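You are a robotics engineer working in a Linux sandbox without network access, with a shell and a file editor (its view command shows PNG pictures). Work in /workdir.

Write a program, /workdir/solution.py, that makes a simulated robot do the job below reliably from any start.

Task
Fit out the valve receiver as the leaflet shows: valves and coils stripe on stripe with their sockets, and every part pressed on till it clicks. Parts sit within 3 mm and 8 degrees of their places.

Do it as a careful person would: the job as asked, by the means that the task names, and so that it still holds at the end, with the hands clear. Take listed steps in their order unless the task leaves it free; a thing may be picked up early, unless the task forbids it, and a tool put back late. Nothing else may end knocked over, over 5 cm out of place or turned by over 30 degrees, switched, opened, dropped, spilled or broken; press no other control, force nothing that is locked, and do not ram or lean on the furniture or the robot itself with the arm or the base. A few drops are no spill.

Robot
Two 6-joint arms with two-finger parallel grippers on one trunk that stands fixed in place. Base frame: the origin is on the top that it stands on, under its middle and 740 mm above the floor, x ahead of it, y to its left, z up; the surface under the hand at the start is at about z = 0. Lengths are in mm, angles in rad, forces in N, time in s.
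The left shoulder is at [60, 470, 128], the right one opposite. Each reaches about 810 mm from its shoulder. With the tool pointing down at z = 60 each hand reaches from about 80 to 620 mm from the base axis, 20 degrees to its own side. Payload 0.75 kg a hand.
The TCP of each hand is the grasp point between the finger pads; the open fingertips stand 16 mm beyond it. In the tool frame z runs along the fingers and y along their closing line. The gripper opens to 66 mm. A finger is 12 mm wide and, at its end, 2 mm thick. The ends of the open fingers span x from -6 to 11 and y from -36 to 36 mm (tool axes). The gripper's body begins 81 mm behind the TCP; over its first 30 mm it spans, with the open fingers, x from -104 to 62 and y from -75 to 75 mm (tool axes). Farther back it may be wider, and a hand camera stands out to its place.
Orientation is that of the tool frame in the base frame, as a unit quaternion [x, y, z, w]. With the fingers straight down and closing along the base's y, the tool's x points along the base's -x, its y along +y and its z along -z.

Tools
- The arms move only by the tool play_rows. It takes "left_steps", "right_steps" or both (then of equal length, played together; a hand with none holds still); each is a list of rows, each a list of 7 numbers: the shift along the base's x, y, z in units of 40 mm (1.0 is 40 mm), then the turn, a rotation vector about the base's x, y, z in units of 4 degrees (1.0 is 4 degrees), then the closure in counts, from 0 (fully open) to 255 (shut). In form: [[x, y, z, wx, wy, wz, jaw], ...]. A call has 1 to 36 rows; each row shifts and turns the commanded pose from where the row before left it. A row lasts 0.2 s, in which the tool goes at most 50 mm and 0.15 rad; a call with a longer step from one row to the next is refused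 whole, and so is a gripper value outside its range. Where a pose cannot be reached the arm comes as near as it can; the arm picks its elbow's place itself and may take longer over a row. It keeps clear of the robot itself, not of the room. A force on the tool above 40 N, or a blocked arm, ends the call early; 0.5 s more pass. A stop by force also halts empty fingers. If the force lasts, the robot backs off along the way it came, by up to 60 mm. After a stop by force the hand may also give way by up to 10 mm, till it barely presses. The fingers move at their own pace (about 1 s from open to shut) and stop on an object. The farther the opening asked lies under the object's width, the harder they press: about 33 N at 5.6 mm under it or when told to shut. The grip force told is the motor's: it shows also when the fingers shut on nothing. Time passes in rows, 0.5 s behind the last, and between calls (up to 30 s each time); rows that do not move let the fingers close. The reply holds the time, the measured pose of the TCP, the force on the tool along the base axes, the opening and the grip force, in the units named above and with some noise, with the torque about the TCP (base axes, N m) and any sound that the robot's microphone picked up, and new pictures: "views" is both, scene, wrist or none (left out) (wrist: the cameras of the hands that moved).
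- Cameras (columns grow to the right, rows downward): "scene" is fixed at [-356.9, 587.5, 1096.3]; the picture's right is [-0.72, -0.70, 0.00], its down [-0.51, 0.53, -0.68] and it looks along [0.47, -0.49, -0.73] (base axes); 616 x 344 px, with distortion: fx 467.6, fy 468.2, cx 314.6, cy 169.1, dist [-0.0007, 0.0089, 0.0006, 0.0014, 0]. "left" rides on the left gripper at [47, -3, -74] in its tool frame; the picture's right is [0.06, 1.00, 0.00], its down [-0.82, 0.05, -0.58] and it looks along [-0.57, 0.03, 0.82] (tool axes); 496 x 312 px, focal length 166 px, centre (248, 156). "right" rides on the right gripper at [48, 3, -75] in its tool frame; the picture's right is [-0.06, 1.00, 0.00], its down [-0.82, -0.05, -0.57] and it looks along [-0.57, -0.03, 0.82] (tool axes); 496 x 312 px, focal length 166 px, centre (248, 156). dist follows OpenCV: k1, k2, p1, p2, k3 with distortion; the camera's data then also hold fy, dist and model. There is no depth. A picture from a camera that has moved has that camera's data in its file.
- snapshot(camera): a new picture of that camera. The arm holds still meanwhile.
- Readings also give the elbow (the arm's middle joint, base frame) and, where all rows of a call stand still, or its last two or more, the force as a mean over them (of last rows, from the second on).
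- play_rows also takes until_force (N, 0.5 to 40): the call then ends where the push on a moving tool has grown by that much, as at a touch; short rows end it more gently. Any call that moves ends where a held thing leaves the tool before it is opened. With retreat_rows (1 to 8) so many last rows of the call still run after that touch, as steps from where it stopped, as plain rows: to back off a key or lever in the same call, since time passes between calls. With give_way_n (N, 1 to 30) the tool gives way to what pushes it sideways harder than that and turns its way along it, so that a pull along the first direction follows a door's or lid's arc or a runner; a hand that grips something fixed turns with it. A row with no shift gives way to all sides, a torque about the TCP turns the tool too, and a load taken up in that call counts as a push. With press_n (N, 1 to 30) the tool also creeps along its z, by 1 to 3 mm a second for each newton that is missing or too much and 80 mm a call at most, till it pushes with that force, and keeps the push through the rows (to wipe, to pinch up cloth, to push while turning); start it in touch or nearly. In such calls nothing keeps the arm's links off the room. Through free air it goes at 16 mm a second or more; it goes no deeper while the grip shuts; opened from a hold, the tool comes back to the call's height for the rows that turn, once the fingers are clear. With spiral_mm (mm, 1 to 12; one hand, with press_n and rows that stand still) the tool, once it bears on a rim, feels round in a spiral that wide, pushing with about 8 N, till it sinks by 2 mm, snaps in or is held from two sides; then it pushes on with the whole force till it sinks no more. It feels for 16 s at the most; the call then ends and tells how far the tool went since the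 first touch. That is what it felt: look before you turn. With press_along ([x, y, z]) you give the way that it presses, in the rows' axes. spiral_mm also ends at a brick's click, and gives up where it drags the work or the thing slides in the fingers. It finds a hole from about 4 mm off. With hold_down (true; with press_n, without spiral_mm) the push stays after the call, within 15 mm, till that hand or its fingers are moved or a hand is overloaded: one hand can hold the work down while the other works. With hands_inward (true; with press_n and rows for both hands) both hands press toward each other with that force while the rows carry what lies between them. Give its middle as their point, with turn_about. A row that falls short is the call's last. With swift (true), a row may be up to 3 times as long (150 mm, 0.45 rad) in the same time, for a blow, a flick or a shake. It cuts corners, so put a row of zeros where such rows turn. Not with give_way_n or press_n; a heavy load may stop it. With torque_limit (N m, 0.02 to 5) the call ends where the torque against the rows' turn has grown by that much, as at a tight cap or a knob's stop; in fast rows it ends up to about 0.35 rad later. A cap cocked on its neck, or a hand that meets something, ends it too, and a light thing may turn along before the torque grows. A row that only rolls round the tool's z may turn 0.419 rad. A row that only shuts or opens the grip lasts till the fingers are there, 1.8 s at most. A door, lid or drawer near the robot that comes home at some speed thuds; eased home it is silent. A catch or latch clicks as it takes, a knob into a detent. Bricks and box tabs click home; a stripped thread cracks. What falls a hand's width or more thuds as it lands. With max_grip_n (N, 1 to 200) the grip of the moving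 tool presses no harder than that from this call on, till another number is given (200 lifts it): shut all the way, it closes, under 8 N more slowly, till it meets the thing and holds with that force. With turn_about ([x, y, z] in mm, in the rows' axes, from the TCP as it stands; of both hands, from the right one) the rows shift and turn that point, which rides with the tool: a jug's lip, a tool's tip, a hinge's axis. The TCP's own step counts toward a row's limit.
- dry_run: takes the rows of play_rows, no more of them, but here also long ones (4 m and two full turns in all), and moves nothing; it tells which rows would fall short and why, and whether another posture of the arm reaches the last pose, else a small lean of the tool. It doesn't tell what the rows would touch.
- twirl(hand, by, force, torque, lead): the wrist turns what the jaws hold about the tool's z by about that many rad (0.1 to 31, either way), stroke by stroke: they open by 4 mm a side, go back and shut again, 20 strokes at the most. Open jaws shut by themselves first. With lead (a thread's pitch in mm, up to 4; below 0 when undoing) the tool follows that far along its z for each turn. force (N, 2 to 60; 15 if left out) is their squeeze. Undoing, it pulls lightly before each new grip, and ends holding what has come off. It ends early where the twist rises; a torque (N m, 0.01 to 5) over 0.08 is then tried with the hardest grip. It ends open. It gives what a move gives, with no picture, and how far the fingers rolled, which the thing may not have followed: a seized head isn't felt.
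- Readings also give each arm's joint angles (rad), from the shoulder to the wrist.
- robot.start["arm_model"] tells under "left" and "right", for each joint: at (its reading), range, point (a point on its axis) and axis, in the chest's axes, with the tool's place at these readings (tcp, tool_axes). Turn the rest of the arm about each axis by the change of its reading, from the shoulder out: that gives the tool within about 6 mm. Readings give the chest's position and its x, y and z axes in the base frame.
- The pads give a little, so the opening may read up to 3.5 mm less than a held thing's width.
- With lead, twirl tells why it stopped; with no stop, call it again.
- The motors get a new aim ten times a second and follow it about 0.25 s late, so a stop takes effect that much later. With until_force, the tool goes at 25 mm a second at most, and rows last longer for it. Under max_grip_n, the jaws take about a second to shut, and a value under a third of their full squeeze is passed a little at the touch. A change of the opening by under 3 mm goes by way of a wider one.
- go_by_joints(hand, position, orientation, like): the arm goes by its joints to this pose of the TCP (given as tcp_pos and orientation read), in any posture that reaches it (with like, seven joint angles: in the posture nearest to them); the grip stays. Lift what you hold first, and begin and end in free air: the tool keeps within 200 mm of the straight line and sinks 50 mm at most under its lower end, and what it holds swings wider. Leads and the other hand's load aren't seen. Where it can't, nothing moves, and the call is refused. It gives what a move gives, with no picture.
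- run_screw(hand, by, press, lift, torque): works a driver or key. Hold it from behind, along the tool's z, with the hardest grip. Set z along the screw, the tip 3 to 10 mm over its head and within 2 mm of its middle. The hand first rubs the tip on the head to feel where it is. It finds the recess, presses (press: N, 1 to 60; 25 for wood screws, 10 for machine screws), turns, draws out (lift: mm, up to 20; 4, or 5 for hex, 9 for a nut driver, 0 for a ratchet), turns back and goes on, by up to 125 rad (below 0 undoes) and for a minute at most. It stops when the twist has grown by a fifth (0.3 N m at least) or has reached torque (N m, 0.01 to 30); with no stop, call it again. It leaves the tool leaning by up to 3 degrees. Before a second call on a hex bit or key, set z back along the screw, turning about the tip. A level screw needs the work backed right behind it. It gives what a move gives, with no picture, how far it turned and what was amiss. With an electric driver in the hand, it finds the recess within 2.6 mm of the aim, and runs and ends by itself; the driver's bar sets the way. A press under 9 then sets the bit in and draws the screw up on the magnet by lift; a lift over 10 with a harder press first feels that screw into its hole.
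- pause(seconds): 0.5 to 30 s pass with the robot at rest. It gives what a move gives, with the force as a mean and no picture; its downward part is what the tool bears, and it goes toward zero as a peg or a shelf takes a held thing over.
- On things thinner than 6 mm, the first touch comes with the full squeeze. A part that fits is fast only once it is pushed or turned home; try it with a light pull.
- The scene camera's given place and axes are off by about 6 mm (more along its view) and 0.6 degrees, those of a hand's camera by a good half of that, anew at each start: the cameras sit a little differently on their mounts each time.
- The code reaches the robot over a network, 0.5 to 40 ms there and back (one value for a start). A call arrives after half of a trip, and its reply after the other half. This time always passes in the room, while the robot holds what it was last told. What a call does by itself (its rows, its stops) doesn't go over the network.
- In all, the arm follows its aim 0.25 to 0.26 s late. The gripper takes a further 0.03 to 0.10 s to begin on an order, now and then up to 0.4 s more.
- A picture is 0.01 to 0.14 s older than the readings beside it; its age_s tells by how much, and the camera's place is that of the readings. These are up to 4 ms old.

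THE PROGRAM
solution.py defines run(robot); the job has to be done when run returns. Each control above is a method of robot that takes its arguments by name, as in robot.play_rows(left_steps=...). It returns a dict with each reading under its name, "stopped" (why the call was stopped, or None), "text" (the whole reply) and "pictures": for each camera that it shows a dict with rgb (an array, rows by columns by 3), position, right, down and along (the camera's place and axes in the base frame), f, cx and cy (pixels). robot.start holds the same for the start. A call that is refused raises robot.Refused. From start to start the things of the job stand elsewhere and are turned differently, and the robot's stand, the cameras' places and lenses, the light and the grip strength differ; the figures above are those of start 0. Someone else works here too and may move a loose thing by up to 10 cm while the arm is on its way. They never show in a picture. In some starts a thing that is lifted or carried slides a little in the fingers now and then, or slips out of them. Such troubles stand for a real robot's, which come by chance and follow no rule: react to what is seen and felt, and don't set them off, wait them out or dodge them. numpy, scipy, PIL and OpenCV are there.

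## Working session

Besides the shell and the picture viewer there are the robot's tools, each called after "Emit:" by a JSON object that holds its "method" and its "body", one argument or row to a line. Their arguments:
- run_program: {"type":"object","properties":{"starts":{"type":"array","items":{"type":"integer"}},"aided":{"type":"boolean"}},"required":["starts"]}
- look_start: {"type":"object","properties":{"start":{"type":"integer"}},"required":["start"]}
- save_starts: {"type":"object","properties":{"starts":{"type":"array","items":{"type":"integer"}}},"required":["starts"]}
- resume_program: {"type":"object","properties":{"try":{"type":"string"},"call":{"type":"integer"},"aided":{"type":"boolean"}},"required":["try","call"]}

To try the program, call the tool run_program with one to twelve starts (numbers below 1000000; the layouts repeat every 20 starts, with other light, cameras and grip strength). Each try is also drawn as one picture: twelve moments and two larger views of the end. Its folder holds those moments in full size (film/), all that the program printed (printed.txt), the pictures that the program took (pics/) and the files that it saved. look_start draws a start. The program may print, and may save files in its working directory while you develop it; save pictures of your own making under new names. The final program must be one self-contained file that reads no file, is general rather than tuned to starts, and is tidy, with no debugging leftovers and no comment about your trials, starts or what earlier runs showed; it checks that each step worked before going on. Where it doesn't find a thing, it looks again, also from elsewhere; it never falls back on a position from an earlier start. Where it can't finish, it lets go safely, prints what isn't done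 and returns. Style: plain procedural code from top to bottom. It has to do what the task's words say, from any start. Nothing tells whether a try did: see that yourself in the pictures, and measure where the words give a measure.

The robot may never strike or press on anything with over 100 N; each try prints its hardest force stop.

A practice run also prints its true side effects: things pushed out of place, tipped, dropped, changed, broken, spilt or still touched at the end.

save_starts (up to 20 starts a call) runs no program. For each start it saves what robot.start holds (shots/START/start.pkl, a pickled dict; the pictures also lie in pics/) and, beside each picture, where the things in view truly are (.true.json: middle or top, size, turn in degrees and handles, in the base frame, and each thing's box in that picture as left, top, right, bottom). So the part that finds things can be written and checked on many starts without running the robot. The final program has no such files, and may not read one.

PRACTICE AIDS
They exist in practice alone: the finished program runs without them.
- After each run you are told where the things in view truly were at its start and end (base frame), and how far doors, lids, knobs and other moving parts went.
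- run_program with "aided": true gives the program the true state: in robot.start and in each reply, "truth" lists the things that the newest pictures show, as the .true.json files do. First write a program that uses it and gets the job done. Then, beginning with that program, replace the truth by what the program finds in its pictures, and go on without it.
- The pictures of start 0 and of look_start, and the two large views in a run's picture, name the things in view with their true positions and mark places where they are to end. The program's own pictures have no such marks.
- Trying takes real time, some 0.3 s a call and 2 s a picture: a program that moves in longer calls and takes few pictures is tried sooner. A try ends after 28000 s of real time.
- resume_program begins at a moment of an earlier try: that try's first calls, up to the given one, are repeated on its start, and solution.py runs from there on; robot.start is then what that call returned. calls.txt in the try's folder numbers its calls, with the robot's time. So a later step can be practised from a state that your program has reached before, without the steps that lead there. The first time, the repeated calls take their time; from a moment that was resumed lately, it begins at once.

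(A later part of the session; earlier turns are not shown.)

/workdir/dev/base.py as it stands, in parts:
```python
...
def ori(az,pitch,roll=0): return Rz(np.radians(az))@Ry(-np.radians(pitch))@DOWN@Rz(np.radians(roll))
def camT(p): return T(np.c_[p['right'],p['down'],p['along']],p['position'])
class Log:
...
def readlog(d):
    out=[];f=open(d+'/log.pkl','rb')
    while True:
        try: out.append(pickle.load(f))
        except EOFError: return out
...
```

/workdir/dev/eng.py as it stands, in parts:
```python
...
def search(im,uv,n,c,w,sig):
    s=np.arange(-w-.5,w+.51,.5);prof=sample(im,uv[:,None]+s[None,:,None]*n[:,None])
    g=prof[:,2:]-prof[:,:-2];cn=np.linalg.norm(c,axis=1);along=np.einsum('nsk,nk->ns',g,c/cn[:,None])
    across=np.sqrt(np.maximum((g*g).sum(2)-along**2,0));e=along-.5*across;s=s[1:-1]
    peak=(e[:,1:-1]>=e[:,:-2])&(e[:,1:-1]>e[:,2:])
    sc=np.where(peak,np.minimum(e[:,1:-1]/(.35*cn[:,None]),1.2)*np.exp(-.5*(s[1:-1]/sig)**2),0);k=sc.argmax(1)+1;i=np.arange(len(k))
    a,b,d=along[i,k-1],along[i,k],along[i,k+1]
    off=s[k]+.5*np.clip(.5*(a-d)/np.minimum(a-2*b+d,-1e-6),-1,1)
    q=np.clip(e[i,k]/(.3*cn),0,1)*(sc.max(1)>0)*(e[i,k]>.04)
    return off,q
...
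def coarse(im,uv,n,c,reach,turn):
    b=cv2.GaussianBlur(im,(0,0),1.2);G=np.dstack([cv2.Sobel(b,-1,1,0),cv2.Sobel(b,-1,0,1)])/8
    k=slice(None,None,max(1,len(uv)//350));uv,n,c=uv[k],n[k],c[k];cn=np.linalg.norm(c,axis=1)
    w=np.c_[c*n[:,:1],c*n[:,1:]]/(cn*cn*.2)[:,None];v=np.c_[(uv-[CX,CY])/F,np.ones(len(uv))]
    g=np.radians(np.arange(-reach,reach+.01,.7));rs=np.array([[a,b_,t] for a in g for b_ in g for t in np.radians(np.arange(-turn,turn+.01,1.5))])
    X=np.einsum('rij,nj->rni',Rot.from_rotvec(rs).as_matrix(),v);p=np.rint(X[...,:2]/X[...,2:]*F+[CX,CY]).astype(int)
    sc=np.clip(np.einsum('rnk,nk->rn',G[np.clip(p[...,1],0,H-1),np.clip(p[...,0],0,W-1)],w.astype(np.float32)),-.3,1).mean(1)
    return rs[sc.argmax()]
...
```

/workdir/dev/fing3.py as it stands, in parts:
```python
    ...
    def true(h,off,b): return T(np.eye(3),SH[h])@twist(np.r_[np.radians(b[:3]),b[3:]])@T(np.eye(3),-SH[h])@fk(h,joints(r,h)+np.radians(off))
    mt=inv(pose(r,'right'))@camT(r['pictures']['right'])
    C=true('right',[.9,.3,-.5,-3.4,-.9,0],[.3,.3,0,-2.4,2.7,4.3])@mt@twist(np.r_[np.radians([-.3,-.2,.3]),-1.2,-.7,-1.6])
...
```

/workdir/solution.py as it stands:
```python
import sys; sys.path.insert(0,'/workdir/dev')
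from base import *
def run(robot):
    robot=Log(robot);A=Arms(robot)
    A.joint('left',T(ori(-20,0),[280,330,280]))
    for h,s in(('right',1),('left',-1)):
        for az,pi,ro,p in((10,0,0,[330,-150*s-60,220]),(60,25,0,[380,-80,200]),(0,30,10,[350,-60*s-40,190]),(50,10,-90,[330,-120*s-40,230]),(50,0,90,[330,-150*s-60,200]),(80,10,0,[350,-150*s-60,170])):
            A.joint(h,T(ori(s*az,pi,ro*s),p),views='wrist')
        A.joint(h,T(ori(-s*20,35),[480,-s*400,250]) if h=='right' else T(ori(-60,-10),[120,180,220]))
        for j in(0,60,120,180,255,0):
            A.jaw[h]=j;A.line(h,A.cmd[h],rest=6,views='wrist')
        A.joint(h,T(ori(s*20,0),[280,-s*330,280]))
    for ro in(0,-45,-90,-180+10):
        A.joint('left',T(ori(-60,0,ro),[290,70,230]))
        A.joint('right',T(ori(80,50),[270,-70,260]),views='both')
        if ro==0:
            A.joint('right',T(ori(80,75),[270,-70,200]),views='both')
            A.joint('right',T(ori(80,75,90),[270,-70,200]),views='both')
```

View /workdir/v/a.png

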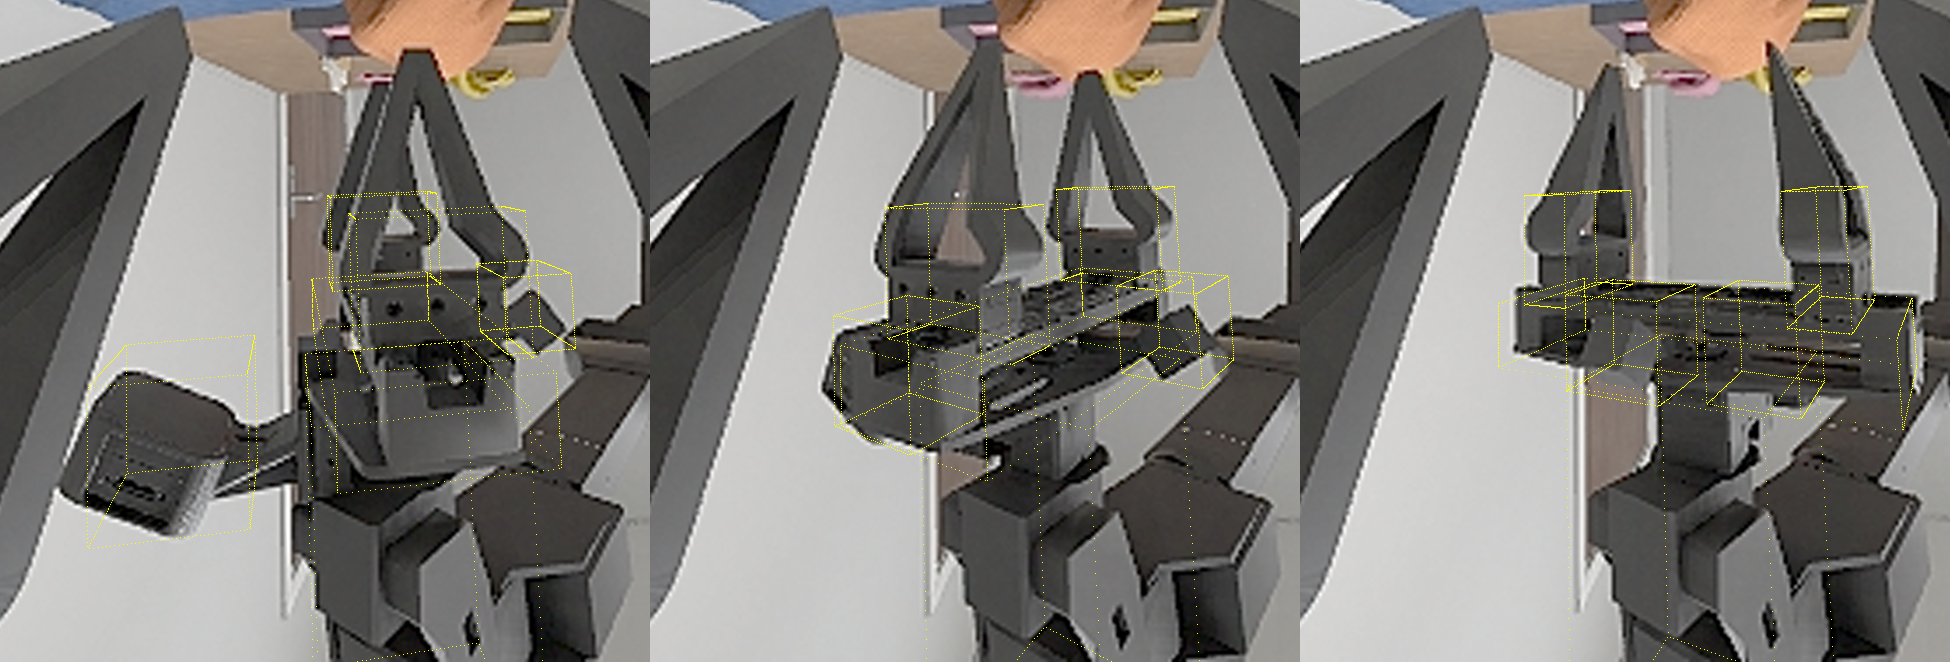

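```bash
cd /workdir; mkdir -p src
cat > src/10_geometry.py <<'E'
"""Fits out the valve receiver: valves, cans, coils, crystals and knobs, in the leaflet's order."""
from types import SimpleNamespace as Record

import cv2
import numpy as np

# ---------------------------------------------------------------- poses

UP = np.array([0.0, 0.0, 1.0])


def pose(rotation=np.eye(3), position=(0, 0, 0)):
    m = np.eye(4)
    m[:3, :3], m[:3, 3] = rotation, position
    return m


def shift(x, y, z):
    return pose(position=(x, y, z))


def turn(vector):
    return cv2.Rodrigues(np.asarray(vector, float))[0]


def turn_vector(rotation):
    sine = np.array([rotation[2, 1] - rotation[1, 2], rotation[0, 2] - rotation[2, 0],
                     rotation[1, 0] - rotation[0, 1]]) / 2
    size, cosine = np.linalg.norm(sine), (np.trace(rotation) - 1) / 2
    if cosine < -0.99:
        return cv2.Rodrigues(np.ascontiguousarray(rotation))[0].ravel()
    return sine * np.arctan2(size, cosine) / max(size, 1e-12)


def rx(a):
    return np.array([[1, 0, 0], [0, np.cos(a), -np.sin(a)], [0, np.sin(a), np.cos(a)]])


def ry(a):
    return np.array([[np.cos(a), 0, np.sin(a)], [0, 1, 0], [-np.sin(a), 0, np.cos(a)]])


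def rz(a):
    return np.array([[np.cos(a), -np.sin(a), 0], [np.sin(a), np.cos(a), 0], [0, 0, 1]])


def inverse(m):
    return pose(m[:3, :3].T, -m[:3, :3].T @ m[:3, 3])


def apply(m, points):
    return np.asarray(points) @ m[:3, :3].T + m[:3, 3]


def nudged(m, step):
    """m turned about its own origin by step[:3] and shifted by step[3:], in the outer axes."""
    return pose(turn(step[:3]) @ m[:3, :3], m[:3, 3] + step[3:])


def difference(a, b):
    """The step for which nudged(b, step) is a."""
    return np.r_[turn_vector(a[:3, :3] @ b[:3, :3].T), a[:3, 3] - b[:3, 3]]


def raised(m, height):
    return shift(0, 0, height) @ m


def unit(v):
    return v / np.maximum(np.linalg.norm(v, axis=-1, keepdims=True), 1e-12)


def wrap(a):
    return (a + np.pi) % (2 * np.pi) - np.pi


def leaning(heading, lean, roll=0.0):
    """Tool axes: fingers down, then leant towards the heading with the camera underneath (degrees)."""
    return rz(np.radians(heading)) @ ry(np.pi - np.radians(lean)) @ rz(np.radians(roll))


# ---------------------------------------------------------------- solids

def box(x0, x1, y0, y1, z0, z1, side=(0, 0, 0), top=None):
    return Record(round=False, pose=shift((x0 + x1) / 2, (y0 + y1) / 2, (z0 + z1) / 2),
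                  size=np.array([x1 - x0, y1 - y0, z1 - z0]) / 2, side=side, top=top or side)


def cone(x, y, z0, z1, r0, r1, side=(0, 0, 0), top=None):
    return Record(round=True, pose=shift(x, y, z0), size=np.array([z1 - z0, r0, r1], float),
                  side=side, top=top or side)


def placed(m, solids):
    return [Record(round=s.round, pose=m @ s.pose, size=s.size, side=s.side, top=s.top) for s in solids]


def bounds(s):
    """Middle and radius of a ball round the solid."""
    if s.round:
        return s.pose[:3, 3] + s.pose[:3, 2] * s.size[0] / 2, np.hypot(s.size[0] / 2, s.size[1:].max())
    return s.pose[:3, 3], np.linalg.norm(s.size)


def distance(solids, points, far=40.0):
    """Signed distance of each point from the nearest solid, up to far."""
    best = np.full(len(points), far)
    if not len(points):
        return best
    low, high = points.min(0) - far, points.max(0) + far
    for s in solids:
        middle, radius = bounds(s)
        if (middle + radius < low).any() or (middle - radius > high).any():
            continue
        p = (points - s.pose[:3, 3]) @ s.pose[:3, :3]
        if s.round:
            height, r0, r1 = s.size
            radius = r0 + (r1 - r0) * np.clip(p[:, 2] / height, 0, 1)
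            out = np.stack([np.hypot(p[:, 0], p[:, 1]) - radius, np.abs(p[:, 2] - height / 2) - height / 2])
        else:
            out = (np.abs(p) - s.size).T
        best = np.minimum(best, np.sqrt((np.maximum(out, 0) ** 2).sum(0)) + np.minimum(out.max(0), 0))
    return best


def ray_hits(s, origin, rays):
    """Distance along each ray to the solid, and whether it meets an end face."""
    o = (origin - s.pose[:3, 3]) @ s.pose[:3, :3]
    d = rays @ s.pose[:3, :3]
    d = np.where(np.abs(d) < 1e-9, 1e-9, d)
    if not s.round:
        entry = (-np.sign(d) * s.size - o) / d
        near, far = entry.max(1), ((np.sign(d) * s.size - o) / d).min(1)
        return np.where((near < far) & (near > 0), near, np.inf), entry.argmax(1) == 2
    height, r0, r1 = s.size
    slope = (r1 - r0) / height
    radius = r0 + slope * o[2]
    a = d[:, 0] ** 2 + d[:, 1] ** 2 - (slope * d[:, 2]) ** 2
    b = o[0] * d[:, 0] + o[1] * d[:, 1] - radius * slope * d[:, 2]
    root = b * b - a * (o[0] ** 2 + o[1] ** 2 - radius ** 2)
    wall = (-b - np.sqrt(np.maximum(root, 0))) / np.where(np.abs(a) < 1e-12, 1e-12, a)
    z = o[2] + wall * d[:, 2]
    wall = np.where((root > 0) & (z >= 0) & (z <= height) & (wall > 0), wall, np.inf)
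    upward = d[:, 2] > 0
    end = (np.where(upward, 0, height) - o[2]) / d[:, 2]
    inside = np.hypot(o[0] + end * d[:, 0], o[1] + end * d[:, 1]) <= np.where(upward, r0, r1)
    end = np.where(inside & (end > 0), end, np.inf)
    return np.minimum(wall, end), end < wall


def cast(solids, origin, rays):
    """Distance, index and colour of the first solid that each ray meets."""
    depth, index, colour = np.full(len(rays), np.inf), np.full(len(rays), -1), np.zeros((len(rays), 3))
    for i, s in enumerate(solids):
        middle, radius = bounds(s)
        to = middle - origin
        spare = to @ to - radius ** 2
        near = np.nonzero(rays @ to > np.sqrt(spare))[0] if spare > 0 else np.arange(len(rays))
        if len(near):
            t, end = ray_hits(s, origin, rays[near])
            first = t < depth[near]
            near = near[first]
            depth[near], index[near] = t[first], i
            colour[near] = np.where(end[first, None], s.top, s.side)
    return depth, index, colour


def outline(s, origin, spacing):
    """Points and tangents along the edges of the solid as seen from origin, spacing (rad) apart."""
    o = (origin - s.pose[:3, 3]) @ s.pose[:3, :3]
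    step = np.clip(spacing * np.linalg.norm(o), 0.5, 12)
    lines, points, tangents = [], [np.zeros((0, 3))], [np.zeros((0, 3))]
    if s.round:
        height, r0, r1 = s.size
        for z, r in ((0, r0), (height, r1))[int(height < 1):]:
            a = np.linspace(0, 2 * np.pi, int(np.clip(2 * np.pi * r / step, 6, 64)), endpoint=False)
            points.append(np.stack([r * np.cos(a), r * np.sin(a), z + 0 * a], 1))
            tangents.append(np.stack([-np.sin(a), np.cos(a), 0 * a], 1))
        cosine = (r0 + (r1 - r0) * o[2] / height) / max(np.hypot(o[0], o[1]), 1e-6)
        for sign in (-1, 1) if abs(cosine) < 1 else ():
            out = rz(np.arctan2(o[1], o[0]) + sign * np.arccos(cosine))[:, 0]
            lines.append((out * r0, out * r1 + UP * height))
    else:
        for along, b, c in ((0, 1, 2), (1, 2, 0), (2, 0, 1)):
            for sb, sc in ((-1, -1), (-1, 1), (1, -1), (1, 1)):
                if o[b] * sb > s.size[b] or o[c] * sc > s.size[c]:
                    middle, half = np.zeros(3), np.eye(3)[along] * s.size[along]
                    middle[b], middle[c] = sb * s.size[b], sc * s.size[c]
                    lines.append((middle - half, middle + half))
    for a, b in lines:
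        count = int(min(np.linalg.norm(b - a) / step, 60))
        if count:
            points.append(a + (np.arange(count)[:, None] + 0.5) / count * (b - a))
            tangents.append(np.tile(unit(b - a), (count, 1)))
    return apply(s.pose, np.vstack(points)), np.vstack(tangents) @ s.pose[:3, :3].T


def skin(s, step):
    """Points spread over the surface of the solid."""
    if s.round:
        height, r0, r1 = s.size
        a = np.linspace(0, 2 * np.pi, 12, endpoint=False)
        rings = [np.stack([r * np.cos(a), r * np.sin(a), t * height + 0 * a], 1)
                 for t in np.linspace(0, 1, int(height / step) + 2) for r in [r0 + (r1 - r0) * t]]
        return apply(s.pose, np.vstack(rings + [[0, 0, 0], [0, 0, height]]))
    grid = np.stack(np.meshgrid(*[np.linspace(-h, h, int(2 * h / step) + 2) for h in s.size]), -1).reshape(-1, 3)
    return apply(s.pose, grid[(np.abs(grid) > s.size - 1e-6).any(1)])


E
cat > src/20_things.py <<'E'
# ---------------------------------------------------------------- the receiver on its work board

BOARD_TOP, DECK, SOCKET_TOP, HOLDER_TOP, RING_TOP = 9.0, 59.0, 74.0, 71.3, 24.0
SOCKETS = {"V1": (432.6, 53.4), "RED": (432.6, -11.4), "V2": (432.6, -76.2),
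           "GREEN": (372.7, 21.0), "OUTPUT": (372.7, -49.9), "RECT": (372.7, -121.9)}
HOLDERS = {"BLUE": (311.2, -23.6), "YELLOW": (311.2, -80.3)}
SHAFTS = {"GAIN": (315.3, 49.3), "TUNE": (315.3, -165.3)}
RINGS = [(368.6, 128.3), (368.6, 194.1), (368.6, -252.3), (368.6, -319.1), (472.7, -250.2), (472.7, -316.9)]
SLOTS = [(272.6, -319.3), (272.6, -252.5)]
TABLE = [box(-150, 900, -900, 900, -40, 0, (165, 158, 140))]


def receiver():
    """The board with its rings and slots, and the bare chassis."""
    wood, wood_side = (145, 114, 80), (60, 46, 33)
    solids = [box(214, 534, -354, 226, 0, BOARD_TOP, (110, 85, 58), (58, 80, 100)),
              box(285.5, 461.6, -209.5, 81.7, BOARD_TOP, DECK, (54, 60, 61), (98, 103, 99)),
              box(396.8, 456.5, -203.2, -133.5, DECK, 120.5, (25, 25, 25), (42, 42, 42)),
              cone(357.6, -189.4, DECK, 102, 13.2, 13.2, (75, 75, 73), (125, 125, 122)),
              box(216.1, 225.8, -120, -10, BOARD_TOP, BOARD_TOP + 0.2, (185, 185, 175))]
    for x, y in SOCKETS.values():
        solids += [cone(x, y, DECK, SOCKET_TOP, 17.5, 17.5, (32, 21, 16), (70, 48, 40)),
                   cone(x, y, SOCKET_TOP, SOCKET_TOP + 0.1, 3.6, 3.6, (10, 8, 8))]
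    for (x, y), label in zip(HOLDERS.values(), ((48, 66, 115), (165, 128, 45))):
        solids += [box(x - 7.6, x + 7.6, y - 15.1, y + 15.1, DECK, HOLDER_TOP, (105, 100, 90), (215, 212, 197)),
                   box(x - 17, x - 11.4, y - 15, y + 15, DECK, DECK + 0.2, label)]
    for x, y in SHAFTS.values():
        solids += [cone(x, y, DECK, DECK + 4.3, 6.4, 6.4, (55, 46, 27), (110, 86, 40)),
                   cone(x, y, DECK + 4.3, DECK + 20.7, 3, 3, (72, 68, 60), (135, 135, 133))]
    for x, y in RINGS:
        solids += [cone(x, y, BOARD_TOP, RING_TOP, 15.1, 15.1, wood_side, wood),
                   cone(x, y, RING_TOP, RING_TOP + 0.1, 11.4, 11.4, (45, 41, 35))]
    for x, y in SLOTS:
        solids += [box(x + d - 3.4, x + d + 3.4, y - 15.1, y + 15.1, BOARD_TOP, 20.2, wood_side, wood)
                   for d in (-5.4, 5.4)]
    return solids


RECEIVER = receiver()


E
cat > src/30_arms.py <<'E'
# ---------------------------------------------------------------- arms

SHOULDERS = {"left": np.array([60.0, 470, 128]), "right": np.array([60.0, -470, 128])}
UPPER_ARM, FOREARM, HAND_LENGTH = np.array([59.55, 0, 300]), 300.0, 199.75
JOINT_LOW = np.array([-2.6, -1.7, 0.42, -2.9, 0.3, -2.95])
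JOINT_HIGH = np.array([2.6, 1.17, 2.75, 2.9, 2.13, 2.95])
JOINT_PLAY = np.array([0.004, 0.014, 0.009, 0.004, 0.0045, 0.0045])
FULL_OPENING = 66.0
HAND_BODY = [box(-32, 30, -75, 75, -116, -81), box(34, 62, -14, 14, -97, -71),
             box(-110, -58, -22, 22, -146, -97), box(-38, 38, -38, 38, -215, -116)]
BODY_POINTS = np.vstack([skin(s, 22) for s in HAND_BODY])
# cross-sections of a finger: z, x from and to, y from and to beyond half the opening
FINGER = np.array([[16, -3, 10, 0, 2.5], [8, -6, 11, 0.7, 5.5], [0, -8, 13, 1.5, 9], [-12, -12, 15, 2.7, 14],
                   [-26, -16, 18, 4, 19.5], [-39, -21, 21, 5.5, 25], [-48, -25, 27, 6.5, 27],
                   [-58, -25, 25, 7.5, 28], [-70, -23, 21, 8, 28]])
FINGER_POINTS = np.array([(x, y, z) for z, x0, x1, y0, y1 in FINGER for x in (x0, (x0 + x1) / 2, x1)
                          for y in (y0, y1)])

robot = None
world = Record(reading=None, hands={}, parts=[])


def forward(side, q):
    rotation = rz(q[0]) @ ry(q[1])
    position = SHOULDERS[side] + rotation @ UPPER_ARM
    rotation = rotation @ ry(q[2])
    position = position + rotation[:, 2] * FOREARM
    rotation = rotation @ rz(q[3]) @ ry(q[4]) @ rz(q[5])
    return pose(rotation, position + rotation[:, 2] * HAND_LENGTH)


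def solve_joints(side, m):
    """Joint angles (elbow up) for a tool pose, or None if the arm is too short."""
    wrist = m[:3, 3] - HAND_LENGTH * m[:3, 2] - SHOULDERS[side]
    upper, offset = np.linalg.norm(UPPER_ARM), np.arctan2(UPPER_ARM[0], UPPER_ARM[2])
    cosine = (wrist @ wrist - upper ** 2 - FOREARM ** 2) / (2 * upper * FOREARM)
    if abs(cosine) > 1:
        return None
    bend = np.arccos(cosine)
    waist = np.arctan2(wrist[1], wrist[0])
    shoulder = (np.arctan2(np.hypot(wrist[0], wrist[1]), wrist[2]) - offset
                - np.arctan2(FOREARM * np.sin(bend), upper + FOREARM * cosine))
    w = (rz(waist) @ ry(shoulder + bend + offset)).T @ m[:3, :3]
    return np.array([waist, shoulder, bend + offset, np.arctan2(w[1, 2], w[0, 2]),
                     np.arccos(np.clip(w[2, 2], -1, 1)), np.arctan2(w[2, 1], -w[2, 0])])


def read_pose(side):
    quaternion = unit(np.array(world.reading[side + "_orientation"]))
    half = np.arctan2(np.linalg.norm(quaternion[:3]), quaternion[3])
    return pose(turn(2 * half * unit(quaternion[:3])), world.reading[side + "_tcp_pos"])


def read_joints(hand):
    """The joint angles, refined by the more exact reading of the tool's pose."""
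    q = np.array(world.reading[hand.side + "_joint angles"])[[0, 1, 3, 4, 5, 6]]
    if hand.side == "left":
        q = q * [-1, 1, 1, -1, 1, -1]
    fine = solve_joints(hand.side, read_pose(hand.side))
    return fine if fine is not None and np.abs(fine - q).max() < 0.01 else q


def opening(hand):
    return world.reading[hand.side + "_gripper_width"]


def base_error(hand, errors):
    return nudged(shift(*SHOULDERS[hand.side]), errors[6:12]) @ shift(*-SHOULDERS[hand.side])


def tool_at(hand, q, errors=None):
    """Where the tool truly is at these readings. errors: of the joints, the arm's base and the camera's mount."""
    errors = hand.errors if errors is None else errors
    return base_error(hand, errors) @ forward(hand.side, q + errors[:6])


def tool(hand):
    return tool_at(hand, read_joints(hand))


def mount(hand, errors=None):
    return nudged(hand.mount, (hand.errors if errors is None else errors)[12:])


def joints_for(hand, m, spare=0.0):
    """The readings at which the tool truly is at m, or None if they are not well inside the joints' ranges."""
    q = solve_joints(hand.side, inverse(base_error(hand, hand.errors)) @ m)
    if q is None:
        return None
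    q = q - hand.errors[:6]
    return q if (q > JOINT_LOW + spare).all() and (q < JOINT_HIGH - spare).all() else None


def finger_points(width):
    one = FINGER_POINTS + [0, width / 2, 0]
    return np.vstack([one, one * [1, -1, 1]])


def arm_solids(hand, q):
    """Forearm and hand, for the other arm to keep clear of."""
    m = tool_at(hand, q)
    along = rz(q[0]) @ ry(q[1] + q[2])
    forearm = pose(along, m[:3, 3] - HAND_LENGTH * m[:3, 2])
    return (placed(m, HAND_BODY + [box(-25, 27, -60, 60, -81, 16)])
            + placed(forearm, [cone(0, 0, -FOREARM - 40, 30, 42, 42)]))


def forearm_points(hand, q):
    m = tool_at(hand, q)
    along = (rz(q[0]) @ ry(q[1] + q[2]))[:, 2]
    return m[:3, 3] - HAND_LENGTH * m[:3, 2] - np.linspace(0, FOREARM, 7)[:, None] * along


def jaw_count(width):
    return float(np.clip(255 * (1 - width / FULL_OPENING), 0, 255))


def play(hand, rows, **options):
    world.reading = robot.play_rows(**{hand.side + "_steps": rows}, **options)
    return world.reading


def drive(hand, path, rest=0, **options):
    """Plays a path of joint readings, leading each joint by its play so that friction does not hold it back."""
    q = read_joints(hand)
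    for start in range(0, len(path), 32):
        before, slack, rows = q, hand.slack, []
        aim = forward(hand.side, q + slack)
        for target in path[start:start + 32]:
            moving = np.abs(target - q) > 0.0006
            slack = np.where(moving, np.sign(target - q) * JOINT_PLAY, slack)
            q = np.where(moving, target, q)
            step = difference(forward(hand.side, q + slack), aim)
            aim = forward(hand.side, q + slack)
            count = int(max(np.linalg.norm(step[:3]) / 0.148, np.linalg.norm(step[3:]) / 49.5)) + 1
            rows += [[*step[3:] / 40 / count, *np.degrees(step[:3]) / 4 / count, hand.jaw]] * count
        rows += [[0, 0, 0, 0, 0, 0, hand.jaw]] * rest * (start + 32 >= len(path))
        for first in range(0, len(rows), 36):
            if play(hand, rows[first:first + 36], **options)["stopped"]:
                break
        reached = read_joints(hand)
        hand.slack = np.where(np.abs(reached - before) > 0.03, slack,
                              np.clip(slack + q - reached, -1.2 * JOINT_PLAY, 1.2 * JOINT_PLAY))
        if world.reading["stopped"]:
            return False
        q = reached
    return True


def line_path(hand, start, goal, step=25.0):
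    """Joint readings along a straight line of the tool, or None if the arm cannot follow it."""
    change = difference(goal, start)
    count = int(max(np.linalg.norm(change[3:]) / step, np.linalg.norm(change[:3]) / (0.004 * step))) + 1
    path = [joints_for(hand, nudged(start, change * i / count)) for i in range(1, count + 1)]
    if any(q is None for q in path) or any(np.abs(a - b).max() > 0.6 for a, b in zip(path, path[1:])):
        return None
    return path


def joint_path(hand, start, goal):
    poses = [forward(hand.side, start + (goal - start) * t) for t in np.linspace(0, 1, 7)]
    steps = np.array([difference(a, b) for a, b in zip(poses, poses[1:])])
    count = int(6 * max(np.linalg.norm(steps[:, :3], axis=1).max() / 0.13,
                        np.linalg.norm(steps[:, 3:], axis=1).max() / 42)) + 1
    return [start + (goal - start) * i / count for i in range(1, count + 1)]


def settle(hand, goal, tolerance=0.7, point=(0, 0, 0), tries=5):
    """Corrects the tool's pose until the given point of it is within tolerance."""
    for attempt in range(tries + 1):
        now, q = tool(hand), joints_for(hand, goal)
        miss = np.linalg.norm(apply(goal, point) - apply(now, point))
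        if miss < tolerance and np.linalg.norm(difference(goal, now)[:3]) < 0.015 * tolerance:
            break
        if attempt == tries or q is None or not drive(hand, [q]):
            break
    return miss


def set_opening(hand, width, **options):
    hand.jaw = jaw_count(width)
    play(hand, [[0, 0, 0, 0, 0, 0, hand.jaw]] * 2, **options)


E
cat > src/40_cameras.py <<'E'
# ---------------------------------------------------------------- pictures and edges

FOCAL, CENTRE, WIDTH, HEIGHT = 166.0, np.array([247.5, 155.5]), 496, 312
# straight stretches of the outline of the finger on the +y side, with the finger to their one side
FINGER_RIM = np.array([[[0.4, 0, 15.5], [7.2, 0.1, 15.7]], [[8.9, 3.2, 13.9], [15.3, 15.5, -16.4]],
                       [[24.8, 10.5, -44], [26, 23.4, -44.1]], [[-22, 5.9, -43.4], [-2.1, 0.3, 12.7]],
                       [[10.3, 6.1, -41.9], [8.7, 5.8, -34.9]], [[17.8, 7.4, -51.3], [10.8, 6.8, -43.8]],
                       [[3.5, 7.4, -56.3], [14.9, 7.6, -56.1]]])


def project(camera, points):
    p = (np.asarray(points) - camera[:3, 3]) @ camera[:3, :3]
    return p[..., :2] / np.maximum(p[..., 2:], 1e-3) * FOCAL + CENTRE


def rays_of(camera, pixels):
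    return unit(np.concatenate([(pixels - CENTRE) / FOCAL, np.ones(pixels.shape[:-1] + (1,))], -1) @ camera[:3, :3].T)


def log_colour(rgb):
    return np.log(np.asarray(rgb, np.float32) + 20)


def sample(image, pixels):
    flat = np.clip(pixels, -9, 9999).astype(np.float32).reshape(-1, 2)
    if not len(flat):
        return np.zeros(pixels.shape[:-1] + image.shape[2:], image.dtype)
    grid = np.vstack([flat, np.zeros((-len(flat) % 256, 2), np.float32)]).reshape(-1, 256, 2)
    values = cv2.remap(image, grid, None, cv2.INTER_LINEAR, borderMode=cv2.BORDER_REPLICATE)
    return values.reshape((-1,) + image.shape[2:])[:len(flat)].reshape(pixels.shape[:-1] + image.shape[2:])


def finger_mask(camera_mount, width, margin=3):
    """1 where the picture shows a finger, and along the picture's border."""
    mask = np.zeros((HEIGHT, WIDTH), np.uint8)
    corners = np.array([[(x, y + width / 2, z) for x in (x0, x1) for y in (y0, y1)] for z, x0, x1, y0, y1 in FINGER])
    corners[0, :, 0] += [2, 2, -1, -1]
    corners[1:3, :, 0] += [2, 2, -1, -1]
    for sign in (-1, 1):
        for pair in zip(corners, corners[1:]):
            pixels = np.clip(project(camera_mount, np.vstack(pair) * [1, sign, 1]), -3000, 3000)
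            cv2.fillConvexPoly(mask, cv2.convexHull(np.rint(pixels).astype(np.int32)), 1)
    mask = cv2.dilate(mask, np.ones((2 * margin + 1,) * 2))
    mask[:2] = mask[-2:] = mask[:, :2] = mask[:, -2:] = 1
    return mask.astype(np.float32)


def model_edges(own, others, camera, mask, spacing=3.0):
    """The visible edge points of own: place, normal in the picture, colour step and which solid."""
    origin = camera[:3, 3]
    pieces = [outline(s, origin, spacing / FOCAL) for s in own]
    points, tangents = np.vstack([p[0] for p in pieces]), np.vstack([p[1] for p in pieces])
    owner = np.concatenate([np.full(len(p[0]), i) for i, p in enumerate(pieces)])
    pixels = project(camera, points)
    keep = ((points - origin) @ camera[:3, 2] > 15) & (sample(mask, pixels) < 0.1)
    points, tangents, owner, pixels = points[keep], tangents[keep], owner[keep], pixels[keep]
    normals = unit(project(camera, points + 0.1 * tangents) - pixels)[:, ::-1] * [-1, 1]
    depth, index, colour = cast(own + others, origin,
                                rays_of(camera, np.vstack([pixels, pixels - 0.8 * normals, pixels + 0.8 * normals])))
    index, colour = index.reshape(3, -1), colour.reshape(3, -1, 3)
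    steps = log_colour(colour[2]) - log_colour(colour[1])
    keep = ((depth[:len(points)] > np.linalg.norm(points - origin, axis=1) - 1)
            & (np.linalg.norm(steps, axis=1) > 0.1) & (index[1:] == owner).any(0))
    return Record(points=points[keep], normals=normals[keep], steps=steps[keep], owner=owner[keep])


def find_edges(image, pixels, normals, steps, reach):
    """Offset along each normal to the best edge with the expected colour step, and a weight for it."""
    offsets = np.arange(-reach - 0.5, reach + 0.51, 0.5)
    profile = sample(image, pixels[:, None] + offsets[None, :, None] * normals[:, None])
    gradient, offsets = profile[:, 2:] - profile[:, :-2], offsets[1:-1]
    size = np.linalg.norm(steps, axis=1)
    along = np.einsum("nsk,nk->ns", gradient, steps / size[:, None])
    fit = along - 0.5 * np.sqrt(np.maximum((gradient ** 2).sum(2) - along ** 2, 0))
    peak = (fit[:, 1:-1] >= fit[:, :-2]) & (fit[:, 1:-1] > fit[:, 2:])
    score = peak * np.minimum(fit[:, 1:-1] / (0.35 * size[:, None]), 1.2) * np.exp(-(offsets[1:-1] / reach) ** 2)
    i, k = np.arange(len(pixels)), score.argmax(1) + 1
    a, b, c = along[i, k - 1], along[i, k], along[i, k + 1]
    found = offsets[k] + 0.5 * np.clip(0.5 * (a - c) / np.minimum(a - 2 * b + c, -1e-6), -1, 1)
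    return found, np.clip(fit[i, k] / (0.3 * size), 0, 1) * (score.max(1) > 0) * (fit[i, k] > 0.04)


def edge_motion(camera, points, normals, pivot):
    """How far each edge point moves along its normal when it is nudged about the pivot."""
    p = (points - camera[:3, 3]) @ camera[:3, :3]
    slope = np.c_[normals, -(normals * p[:, :2]).sum(1) / p[:, 2]] * FOCAL / p[:, 2:] @ camera[:3, :3].T
    return np.c_[np.cross(points - pivot, slope), slope]


def robust_step(motion, found, weight, reach, stiffness, strain):
    """The step that best explains the edge offsets, against a spring that is already strained."""
    step = np.zeros(motion.shape[1])
    for _ in range(4):
        trust = weight / (1 + ((found - motion @ step) / (0.3 * reach)) ** 2) ** 2
        information = motion.T @ (motion * trust[:, None])
        step = np.linalg.solve(information + stiffness, motion.T @ (trust * found) - stiffness @ strain)
    return step, trust, information


def coarse_turn(image, pixels, edges, reach):
    """The turn of the camera, up to reach degrees, that lays the most model edges on edges of the picture."""
    soft = cv2.GaussianBlur(image, (0, 0), 1.2)
    gradient = np.dstack([cv2.Sobel(soft, -1, 1, 0), cv2.Sobel(soft, -1, 0, 1)]) / 8
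    some = slice(None, None, len(pixels) // 300 + 1)
    steps, normals = edges.steps[some], edges.normals[some]
    wanted = (np.c_[steps * normals[:, :1], steps * normals[:, 1:]] / (0.2 * (steps ** 2).sum(1))[:, None])
    rays = rays_of(np.eye(4), pixels[some])
    pans = np.radians(np.arange(-reach, reach + 0.01, 0.7))
    best = (-1, None)
    for roll in np.radians(np.arange(-reach, reach + 0.01, 1.5)):
        turns = np.array([turn((a, b, roll)) for a in pans for b in pans])
        spots = np.rint(project(np.eye(4), np.einsum("rij,nj->rni", turns, rays))).astype(int)
        seen = gradient[np.clip(spots[..., 1], 0, HEIGHT - 1), np.clip(spots[..., 0], 0, WIDTH - 1)]
        scores = np.clip(np.einsum("rnk,nk->rn", seen, wanted.astype(np.float32)), -0.3, 1).mean(1)
        best = max(best, (scores.max(), turns[scores.argmax()].T), key=lambda pair: pair[0])
    return best[1]


# ---------------------------------------------------------------- calibration

def new_hand(side):
    picture = robot.start["pictures"][side]
    camera = pose(turn(turn_vector(np.c_[picture["right"], picture["down"], picture["along"]])), picture["position"])
    spread = np.r_[np.radians([1.0, 1.0, 1.0, 3.0, 2.0, 4.0]), np.radians([0.8, 0.8, 0.1]), [4, 4, 4],
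                   np.radians([0.4, 0.4, 0.4]), [4, 3, 4]]
    return Record(side=side, mount=inverse(read_pose(side)) @ camera, errors=np.zeros(18),
                  covariance=np.diag(spread ** 2), slack=np.zeros(6), jaw=0.0, held=None)


def learn(hand, sensitivity, innovation, noise):
    """One Kalman update of the hand's errors."""
    gain = hand.covariance @ sensitivity.T @ np.linalg.inv(sensitivity @ hand.covariance @ sensitivity.T + noise)
    hand.errors = hand.errors + gain @ innovation
    hand.covariance = (np.eye(18) - gain @ sensitivity) @ hand.covariance


def calibrate_mount(hand, rgb):
    """Finds how the camera sits on the hand from the outline of the open fingers."""
    image = log_colour(rgb)
    along = FINGER_RIM[:, 1] - FINGER_RIM[:, 0]
    points = (FINGER_RIM[:, :1] + np.linspace(0, 1, 12)[:, None] * along[:, None]).reshape(-1, 3)
    points, along = points + [0, FULL_OPENING / 2, 0], np.repeat(along, 12, 0)
    points, along = np.vstack([points, points * [1, -1, 1]]), np.vstack([along, along * [-1, 1, -1]])
    stiffness, fits = np.diag([1e4] * 3 + [0.05] * 3), []
    for start in [(0, 0, 0)] + [tuple(7 * sign * axis) for axis in np.eye(3) for sign in (-1, 1)]:
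        camera = shift(*start) @ hand.mount
        for reach in (20, 14, 9, 6, 4, 2):
            pixels = project(camera, points)
            normals = unit(project(camera, points + 0.01 * along) - pixels)[:, ::-1] * [1, -1]
            found, weight = find_edges(image, pixels, normals, np.full((len(points), 3), 0.7), reach)
            weight = weight * ((pixels > 2) & (pixels < [WIDTH - 3, HEIGHT - 3])).all(1)
            step, trust, information = robust_step(-edge_motion(camera, points, normals, camera[:3, 3]), found,
                                                   weight, reach, stiffness, difference(camera, hand.mount))
            camera = nudged(camera, step)
        fits.append((trust.mean(), camera, information))
    quality, camera, information = max(fits, key=lambda fit: fit[0])
    if quality > 0.35:
        noise = 3 * np.linalg.inv(information + stiffness) + np.diag([0.002] * 3 + [0.3] * 3) ** 2
        learn(hand, np.eye(18)[12:], difference(camera, mount(hand)), noise)
    return quality


def locate_camera(hand, rgb, solids):
    """The view of this picture, with the camera's pose fitted to the receiver; the hand learns from the fit."""
    q = read_joints(hand)
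    expected = tool_at(hand, q) @ mount(hand)
    sensitivity = np.stack([difference(tool_at(hand, q, e) @ mount(hand, e), expected) / 1e-4
                            for e in hand.errors + 1e-4 * np.eye(18)], 1)
    scatter = np.diag([0.002] * 3 + [0.6] * 3) ** 2
    doubt = sensitivity @ hand.covariance @ sensitivity.T + scatter
    view = Record(rgb=rgb, image=log_colour(rgb), camera=expected, hand=hand, quality=0.0, width=opening(hand),
                  mask=finger_mask(mount(hand), opening(hand)))
    mask = view.mask
    if hand.held is not None:
        mask = mask.copy()
        pixels = project(mount(hand), apply(hand.grip, hand.held.kind.points))
        hull = cv2.convexHull(np.rint(np.clip(pixels, -3000, 3000)).astype(np.int32))
        cv2.fillConvexPoly(mask, hull, 1)
        cv2.polylines(mask, [hull], True, 1, 9)
    camera, stiffness = expected, np.linalg.inv(2 * doubt)
    edges = model_edges(RECEIVER, solids + TABLE, camera, mask)
    if len(edges.points) < 60:
        return view
    blur = np.degrees(np.sqrt(np.diag(doubt)[:3].max() + np.diag(doubt)[3:].max() / 200 ** 2))
    reaches = (3, 2, 1.5)
    if blur > 0.5:
        camera = camera @ pose(coarse_turn(view.image, project(camera, edges.points), edges, min(9, 1 + 2.5 * blur)))
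        reaches = (6, 5, 4, 3, 2, 1.5)
    for reach in reaches:
        if reach in (6, 4):
            edges = model_edges(RECEIVER, solids + TABLE, camera, mask)
        found, weight = find_edges(view.image, project(camera, edges.points), edges.normals, edges.steps, reach)
        step, trust, information = robust_step(-edge_motion(camera, edges.points, edges.normals, camera[:3, 3]),
                                               found, weight, reach, stiffness, difference(camera, expected))
        camera = nudged(camera, step)
    view.quality = trust.mean() if len(trust) else 0.0
    if view.quality > 0.25 and trust.sum() > 40:
        view.camera = camera
        learn(hand, sensitivity, difference(camera, expected), scatter + 4 * np.linalg.inv(information + stiffness))
    return view


E
cat > dev/build.py <<'E'
import glob,sys
s=''.join(open(f).read() for f in sorted(glob.glob('/workdir/src/*.py')))
open('/workdir/dev/sol.py','w').write(s)
if len(sys.argv)>1: s+='\n\n'+open('/workdir/dev/logger.py').read()+'\n'+open(sys.argv[1]).read()
open('/workdir/solution.py','w').write(s.rstrip()+'\n')
E
cat > dev/logger.py <<'E'
import pickle,time
np.set_printoptions(precision=2,suppress=True,linewidth=170)
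class Log:
    def __init__(s,robot): s.r=robot;s.start=robot.start;s.Refused=robot.Refused;s.f=open('log.pkl','wb');s.n=-1;s.put('start',{},robot.start)
    def put(s,n,k,r): pickle.dump((n,k,dict(r)),s.f);s.f.flush();s.n+=1
    def __getattr__(s,n):
        def f(**k):
            r=getattr(s.r,n)(**k);s.put(n,k,r);return r
        return f
E
cat > dev/t_cal.py <<'E'
import sys; sys.path.insert(0,'dev')
import sol,time
from sol import *
from base import readlog,pickle
for s in range(3):
    L=readlog(f'runs/003_start{s}');sol.robot=Record(start=L[0][2]);world.reading=L[0][2]
    for h in SHOULDERS:
        world.reading=L[0][2];hand=new_hand(h);t=time.time();q=calibrate_mount(hand,L[0][2]['pictures'][h]['rgb']);o=[]
        for n,k,r in L:
            if h in (r.get('pictures') or {}):
                world.reading=r;e=tool(hand)@mount(hand);v=locate_camera(hand,r['pictures'][h]['rgb'],[]);d=difference(v.camera,e);o.append('%.2f/%.1f'%(v.quality,np.linalg.norm(d[3:])))
        print(s,h,round(q,2),round(time.time()-t,1),' '.join(o[:16]));print('     ',np.degrees(hand.errors[:9]).round(1),hand.errors[9:12].round(1),np.degrees(hand.errors[12:15]).round(1),hand.errors[15:].round(1))
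E
python3 dev/build.py; python3 dev/t_cal.py
```

```text
0 left 0.68 0.8 0.53/5.4 0.44/1.3 0.49/0.9 0.52/0.7 0.42/0.6 0.51/0.4 0.50/0.7 0.38/2.4 0.48/0.7 0.46/0.6 0.47/1.0 0.41/1.0 0.45/0.9 0.46/0.9 0.54/0.8 0.53/0.5
      [-0.2  0.2  0.1  0.8  0.8  2.9 -0.1  0.1 -0. ] [1.9 0.8 2.8] [0.2 0.2 0. ] [ 8.7  0.8 -6.6]
0 right 0.66 0.8 0.39/3.8 0.45/1.6 0.46/1.2 0.46/0.3 0.42/1.5 0.43/0.9 0.51/2.6 0.44/1.6 0.49/0.5 0.45/1.2 0.42/0.7 0.49/0.1 0.40/0.6 0.47/0.4 0.42/0.8 0.45/1.0
      [ 0.1 -0.1  0.4 -0.5  0.6  3.5  0.1  0.5  0. ] [ 3.2 -1.3  4.9] [-0.3 -0.1  0.1] [ 3.4  2.8 -1.2]
1 left 0.66 0.8 0.40/5.5 0.40/1.9 0.40/1.0 0.41/0.5 0.38/0.4 0.41/0.5 0.42/0.4 0.37/2.6 0.41/0.6 0.41/0.7 0.41/0.8 0.40/0.9 0.36/0.9 0.39/0.9 0.42/0.3 0.45/0.8
      [ 0.  -0.2 -0.1 -0.2  0.2 -4.  -0.3  0.5  0. ] [-0.4  1.8  2.1] [ 0.4 -0.  -0.1] [ 6.8 -0.2 -1.4]
1 right 0.63 0.8 0.42/5.0 0.42/4.7 0.46/2.3 0.43/0.2 0.39/0.8 0.38/1.0 0.43/2.0 0.40/1.1 0.45/0.7 0.44/1.4 0.42/1.0 0.47/0.3 0.38/1.2 0.41/0.5 0.42/1.4 0.43/0.5
      [-1.2  0.5  0.4  3.6 -1.   4.8  0.2 -0.2 -0. ] [-2.1 -4.5  4.8] [ 0.2  0.  -0.2] [-2.8  1.4  1.5]
2 left 0.77 0.7 0.43/4.5 0.44/2.1 0.46/2.1 0.48/0.7 0.40/0.3 0.49/0.6 0.49/0.2 0.39/2.4 0.51/0.5 0.42/0.8 0.46/0.9 0.45/0.6 0.45/0.7 0.47/1.2 0.48/0.5 0.51/0.6
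      [ 0.2  0.2  0.3 -0.8 -1.7  3.9  0.1 -0.1  0. ] [-4.9  2.3  3.8] [-0.3 -0.2  0.3] [-2.9 -0.4 -1.2]
2 right 0.68 0.8 0.44/4.0 0.46/1.9 0.47/1.1 0.51/0.4 0.45/0.7 0.43/0.5 0.49/1.7 0.50/0.7 0.50/0.5 0.48/1.2 0.49/0.8 0.53/0.4 0.42/1.0 0.49/0.7 0.43/0.7 0.51/0.3
      [ 0.9 -0.   0.3 -3.3 -1.1  0.4 -0.2  0.5  0. ] [-2.9  1.5  5.3] [-0.  -0.2 -0.1] [ 1.  -2.9 -0.4]
```

```bash
cd /workdir
cat > src/50_travel.py <<'E'
# ---------------------------------------------------------------- moving clear of things

def other_hand(hand):
    return world.hands["left" if hand.side == "right" else "right"]


def clearance(hand, q, solids, width, load=None):
    """Least distance of hand, forearm and load (points in the tool's frame) from the solids."""
    m = tool_at(hand, q)
    points = np.vstack([BODY_POINTS, finger_points(width)] + ([load] if load is not None else []))
    gaps = distance(solids, np.vstack([apply(m, points), forearm_points(hand, q)]), 80.0)
    return min(gaps[:-7].min(), gaps[-7:].min() - 42)


def load_points(hand):
    return None if hand.held is None else apply(hand.grip, hand.held.kind.points)


def route(hand, goal, solids, margin=18.0):
    """A path of joint readings to goal that keeps clear of the solids, lifting the arm as little as needed."""
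    start, width, load = read_joints(hand), opening(hand), load_points(hand)
    ends = [(tool_at(hand, q)[:3, 3], clearance(hand, q, solids, width, load)) for q in (start, goal)]

    def free(a, b):
        count = 2 * len(joint_path(hand, a, b))
        for t in sorted(np.arange(1, count + 1) / count, key=lambda t: abs(t - 0.5)):
            q = a + (b - a) * t
            here = tool_at(hand, q)[:3, 3]
            need = min([margin] + [gap - 2 + 0.1 * np.linalg.norm(here - end) for end, gap in ends])
            if clearance(hand, q, solids, width, load) < need:
                return False
        return True

    def lifted(q):
        m, found = tool_at(hand, q), [(0, q)]
        for height in (30, 70, 120):
            for option in (joints_for(hand, raised(m, height)), q - [0, height / 500, 0, 0, 0, 0]):
                if option is not None and np.abs(option - q).max() < 1 and free(q, option):
                    found.append((height, option))
                    break
        folded = q + [0, -0.45, 0.2, 0, 0, 0]
        return found + ([(200, folded)] if free(q, folded) else [])

    if free(start, goal):
        return joint_path(hand, start, goal)
    pairs = [(up + down, a, b) for up, a in lifted(start) for down, b in lifted(goal)]
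    for _, a, b in sorted(pairs, key=lambda pair: pair[0])[1:]:
        if free(a, b):
            legs = [(start, a), (a, b), (b, goal)]
            return [q for leg in legs if leg[0] is not leg[1] for q in joint_path(hand, *leg)]
    return None


E
cat > dev/aid.py <<'E'
SIZES={'small valve':(15,82),'tall valve':(21,112),'black metal valve':(16,84),'red coil':(16.5,80),'green coil':(16.5,80),'blue crystal':(10,39),'yellow crystal':(10,39),'screening can':(21,93),'fluted knob':(15,21)}
ROOM=[box(180,380,310,490,0,105),box(180,440,-640,-400,0,90),cone(0,0,0,900,60,60)]+placed(pose(ry(np.radians(20)),(555,-60,0)),[box(0,40,-240,260,0,285)])
TRUTH={}
def note_truth():
    for t in world.reading.get('truth',[]) or []:
        if t['name'] in SIZES:
            c=np.array(t['centre']);k=[k for k in TRUTH if k[0]==t['name'] and (t['name'] not in('small valve','screening can','fluted knob') or np.linalg.norm(TRUTH[k]['centre']-c)<35)]
            TRUTH[k[0] if k else (t['name'],len(TRUTH))]=dict(t,centre=c)
def tpose(t):
    R=rz(np.radians(t['yaw']))@rx(np.radians(t['tilt']));return pose(R,t['centre']-R[:,2]*SIZES[t['name']][1]/2)
def tsolids(skip=None):
    out=[]
    for t in TRUTH.values():
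        if t is skip: continue
        r,l=SIZES[t['name']];c=t['centre']
        out+=[cone(c[0],c[1],0,c[2]+l/2,r,r)] if t['tilt']<35 else [cone(c[0],c[1],0,c[2]+r+3,l/2,l/2)]
    return out
def obst(hand,skip=None):
    o=other_hand(hand);return TABLE+RECEIVER+ROOM+tsolids(skip)+arm_solids(o,read_joints(o))
def go(hand,M,skip=None,**k):
    q=joints_for(hand,M)
    if q is None: print('no ik',M[:3,3]);return False
    p=route(hand,q,obst(hand,skip))
    if p is None: print('no route',M[:3,3]);return False
    ok=drive(hand,p,**k)
    if not ok: print('stopped',world.reading['stopped'])
    return ok
VIEWS=[]
def look(hand,tag=''):
    world.reading=robot.snapshot(camera=hand.side);note_truth()
    v=locate_camera(hand,world.reading['pictures'][hand.side]['rgb'],[])
    VIEWS.append(dict(tag=tag,rgb=v.rgb,camera=v.camera,q=v.quality,side=hand.side,mount=mount(hand),width=v.width,n=robot.n,truth=world.reading.get('truth'),tool=tool(hand)))
    pickle.dump(VIEWS[-1],open('views.pkl','ab'))
    return v
def park(hand):
    s=1 if hand.side=='right' else -1
    return go(hand,pose(leaning(s*10,0),(290,-s*370,260)))
def begin(r,sides=('left','right')):
    global robot
    robot=Log(r);world.reading=r.start;note_truth()
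    for h in SHOULDERS:
        hand=world.hands[h]=new_hand(h);calibrate_mount(hand,r.start['pictures'][h]['rgb']);locate_camera(hand,r.start['pictures'][h]['rgb'],[])
    for h in SHOULDERS: park(world.hands[h])
    for h in sides:
        hand=world.hands[h];s=1 if h=='right' else -1
        for az,le,ro,p in((20,0,0,(330,-64-s*170,220)),(50,25,0,(360,-64-s*90,200)),(50,5,-80,(330,-64-s*170,220)),(10,25,0,(300,-64-s*110,190))):
            if go(hand,pose(leaning(s*az,le,s*ro),p)): look(hand,'cal')
        park(hand)
    return world.hands['left'],world.hands['right']
E
cat > dev/exp1.py <<'E'
exec(open('/workdir/dev/aid.py').read())
def run(r):
    L,R=begin(r)
    for hand in(L,R):
        for k,t in list(TRUTH.items()):
            c=t['centre']
            if (np.linalg.norm(c-SHOULDERS['left'])<np.linalg.norm(c-SHOULDERS['right']))!=(hand is L): continue
            done=[]
            for want in range(3):
                best=None
                for az in range(-180,180,20):
                    for le in(-20,0,20,40):
                        if any(abs(wrap(np.radians(az-a)))<1.2 for a in done): continue
                        Rm=leaning(az,le)
                        for back in(15,30,50):
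                            M=pose(Rm,c-Rm@[-8,0,16+back+(SIZES[t['name']][1]/3 if t['tilt']<35 else 10)]);q=joints_for(hand,M,.03)
                            if q is None: continue
                            cost=back+abs(le-(40 if t['tilt']<35 else -20 if want==0 else 20))*.7+np.abs(q-read_joints(hand)).max()*3
                            if best and cost>best[0]: break
                            if clearance(hand,q,obst(hand),66)>12: best=(cost,az,M);break
                if best and go(hand,best[2]):
                    d=difference(tool(hand),best[2]);m=settle(hand,best[2],tries=2);print(t['name'],'miss',d[3:],np.degrees(d[:3]),'->',round(m,1));done.append(best[1]);look(hand,(t['name'],tuple(c)))
        park(hand)
E
python3 dev/build.py dev/exp1.py
```

```text
(no output)
```

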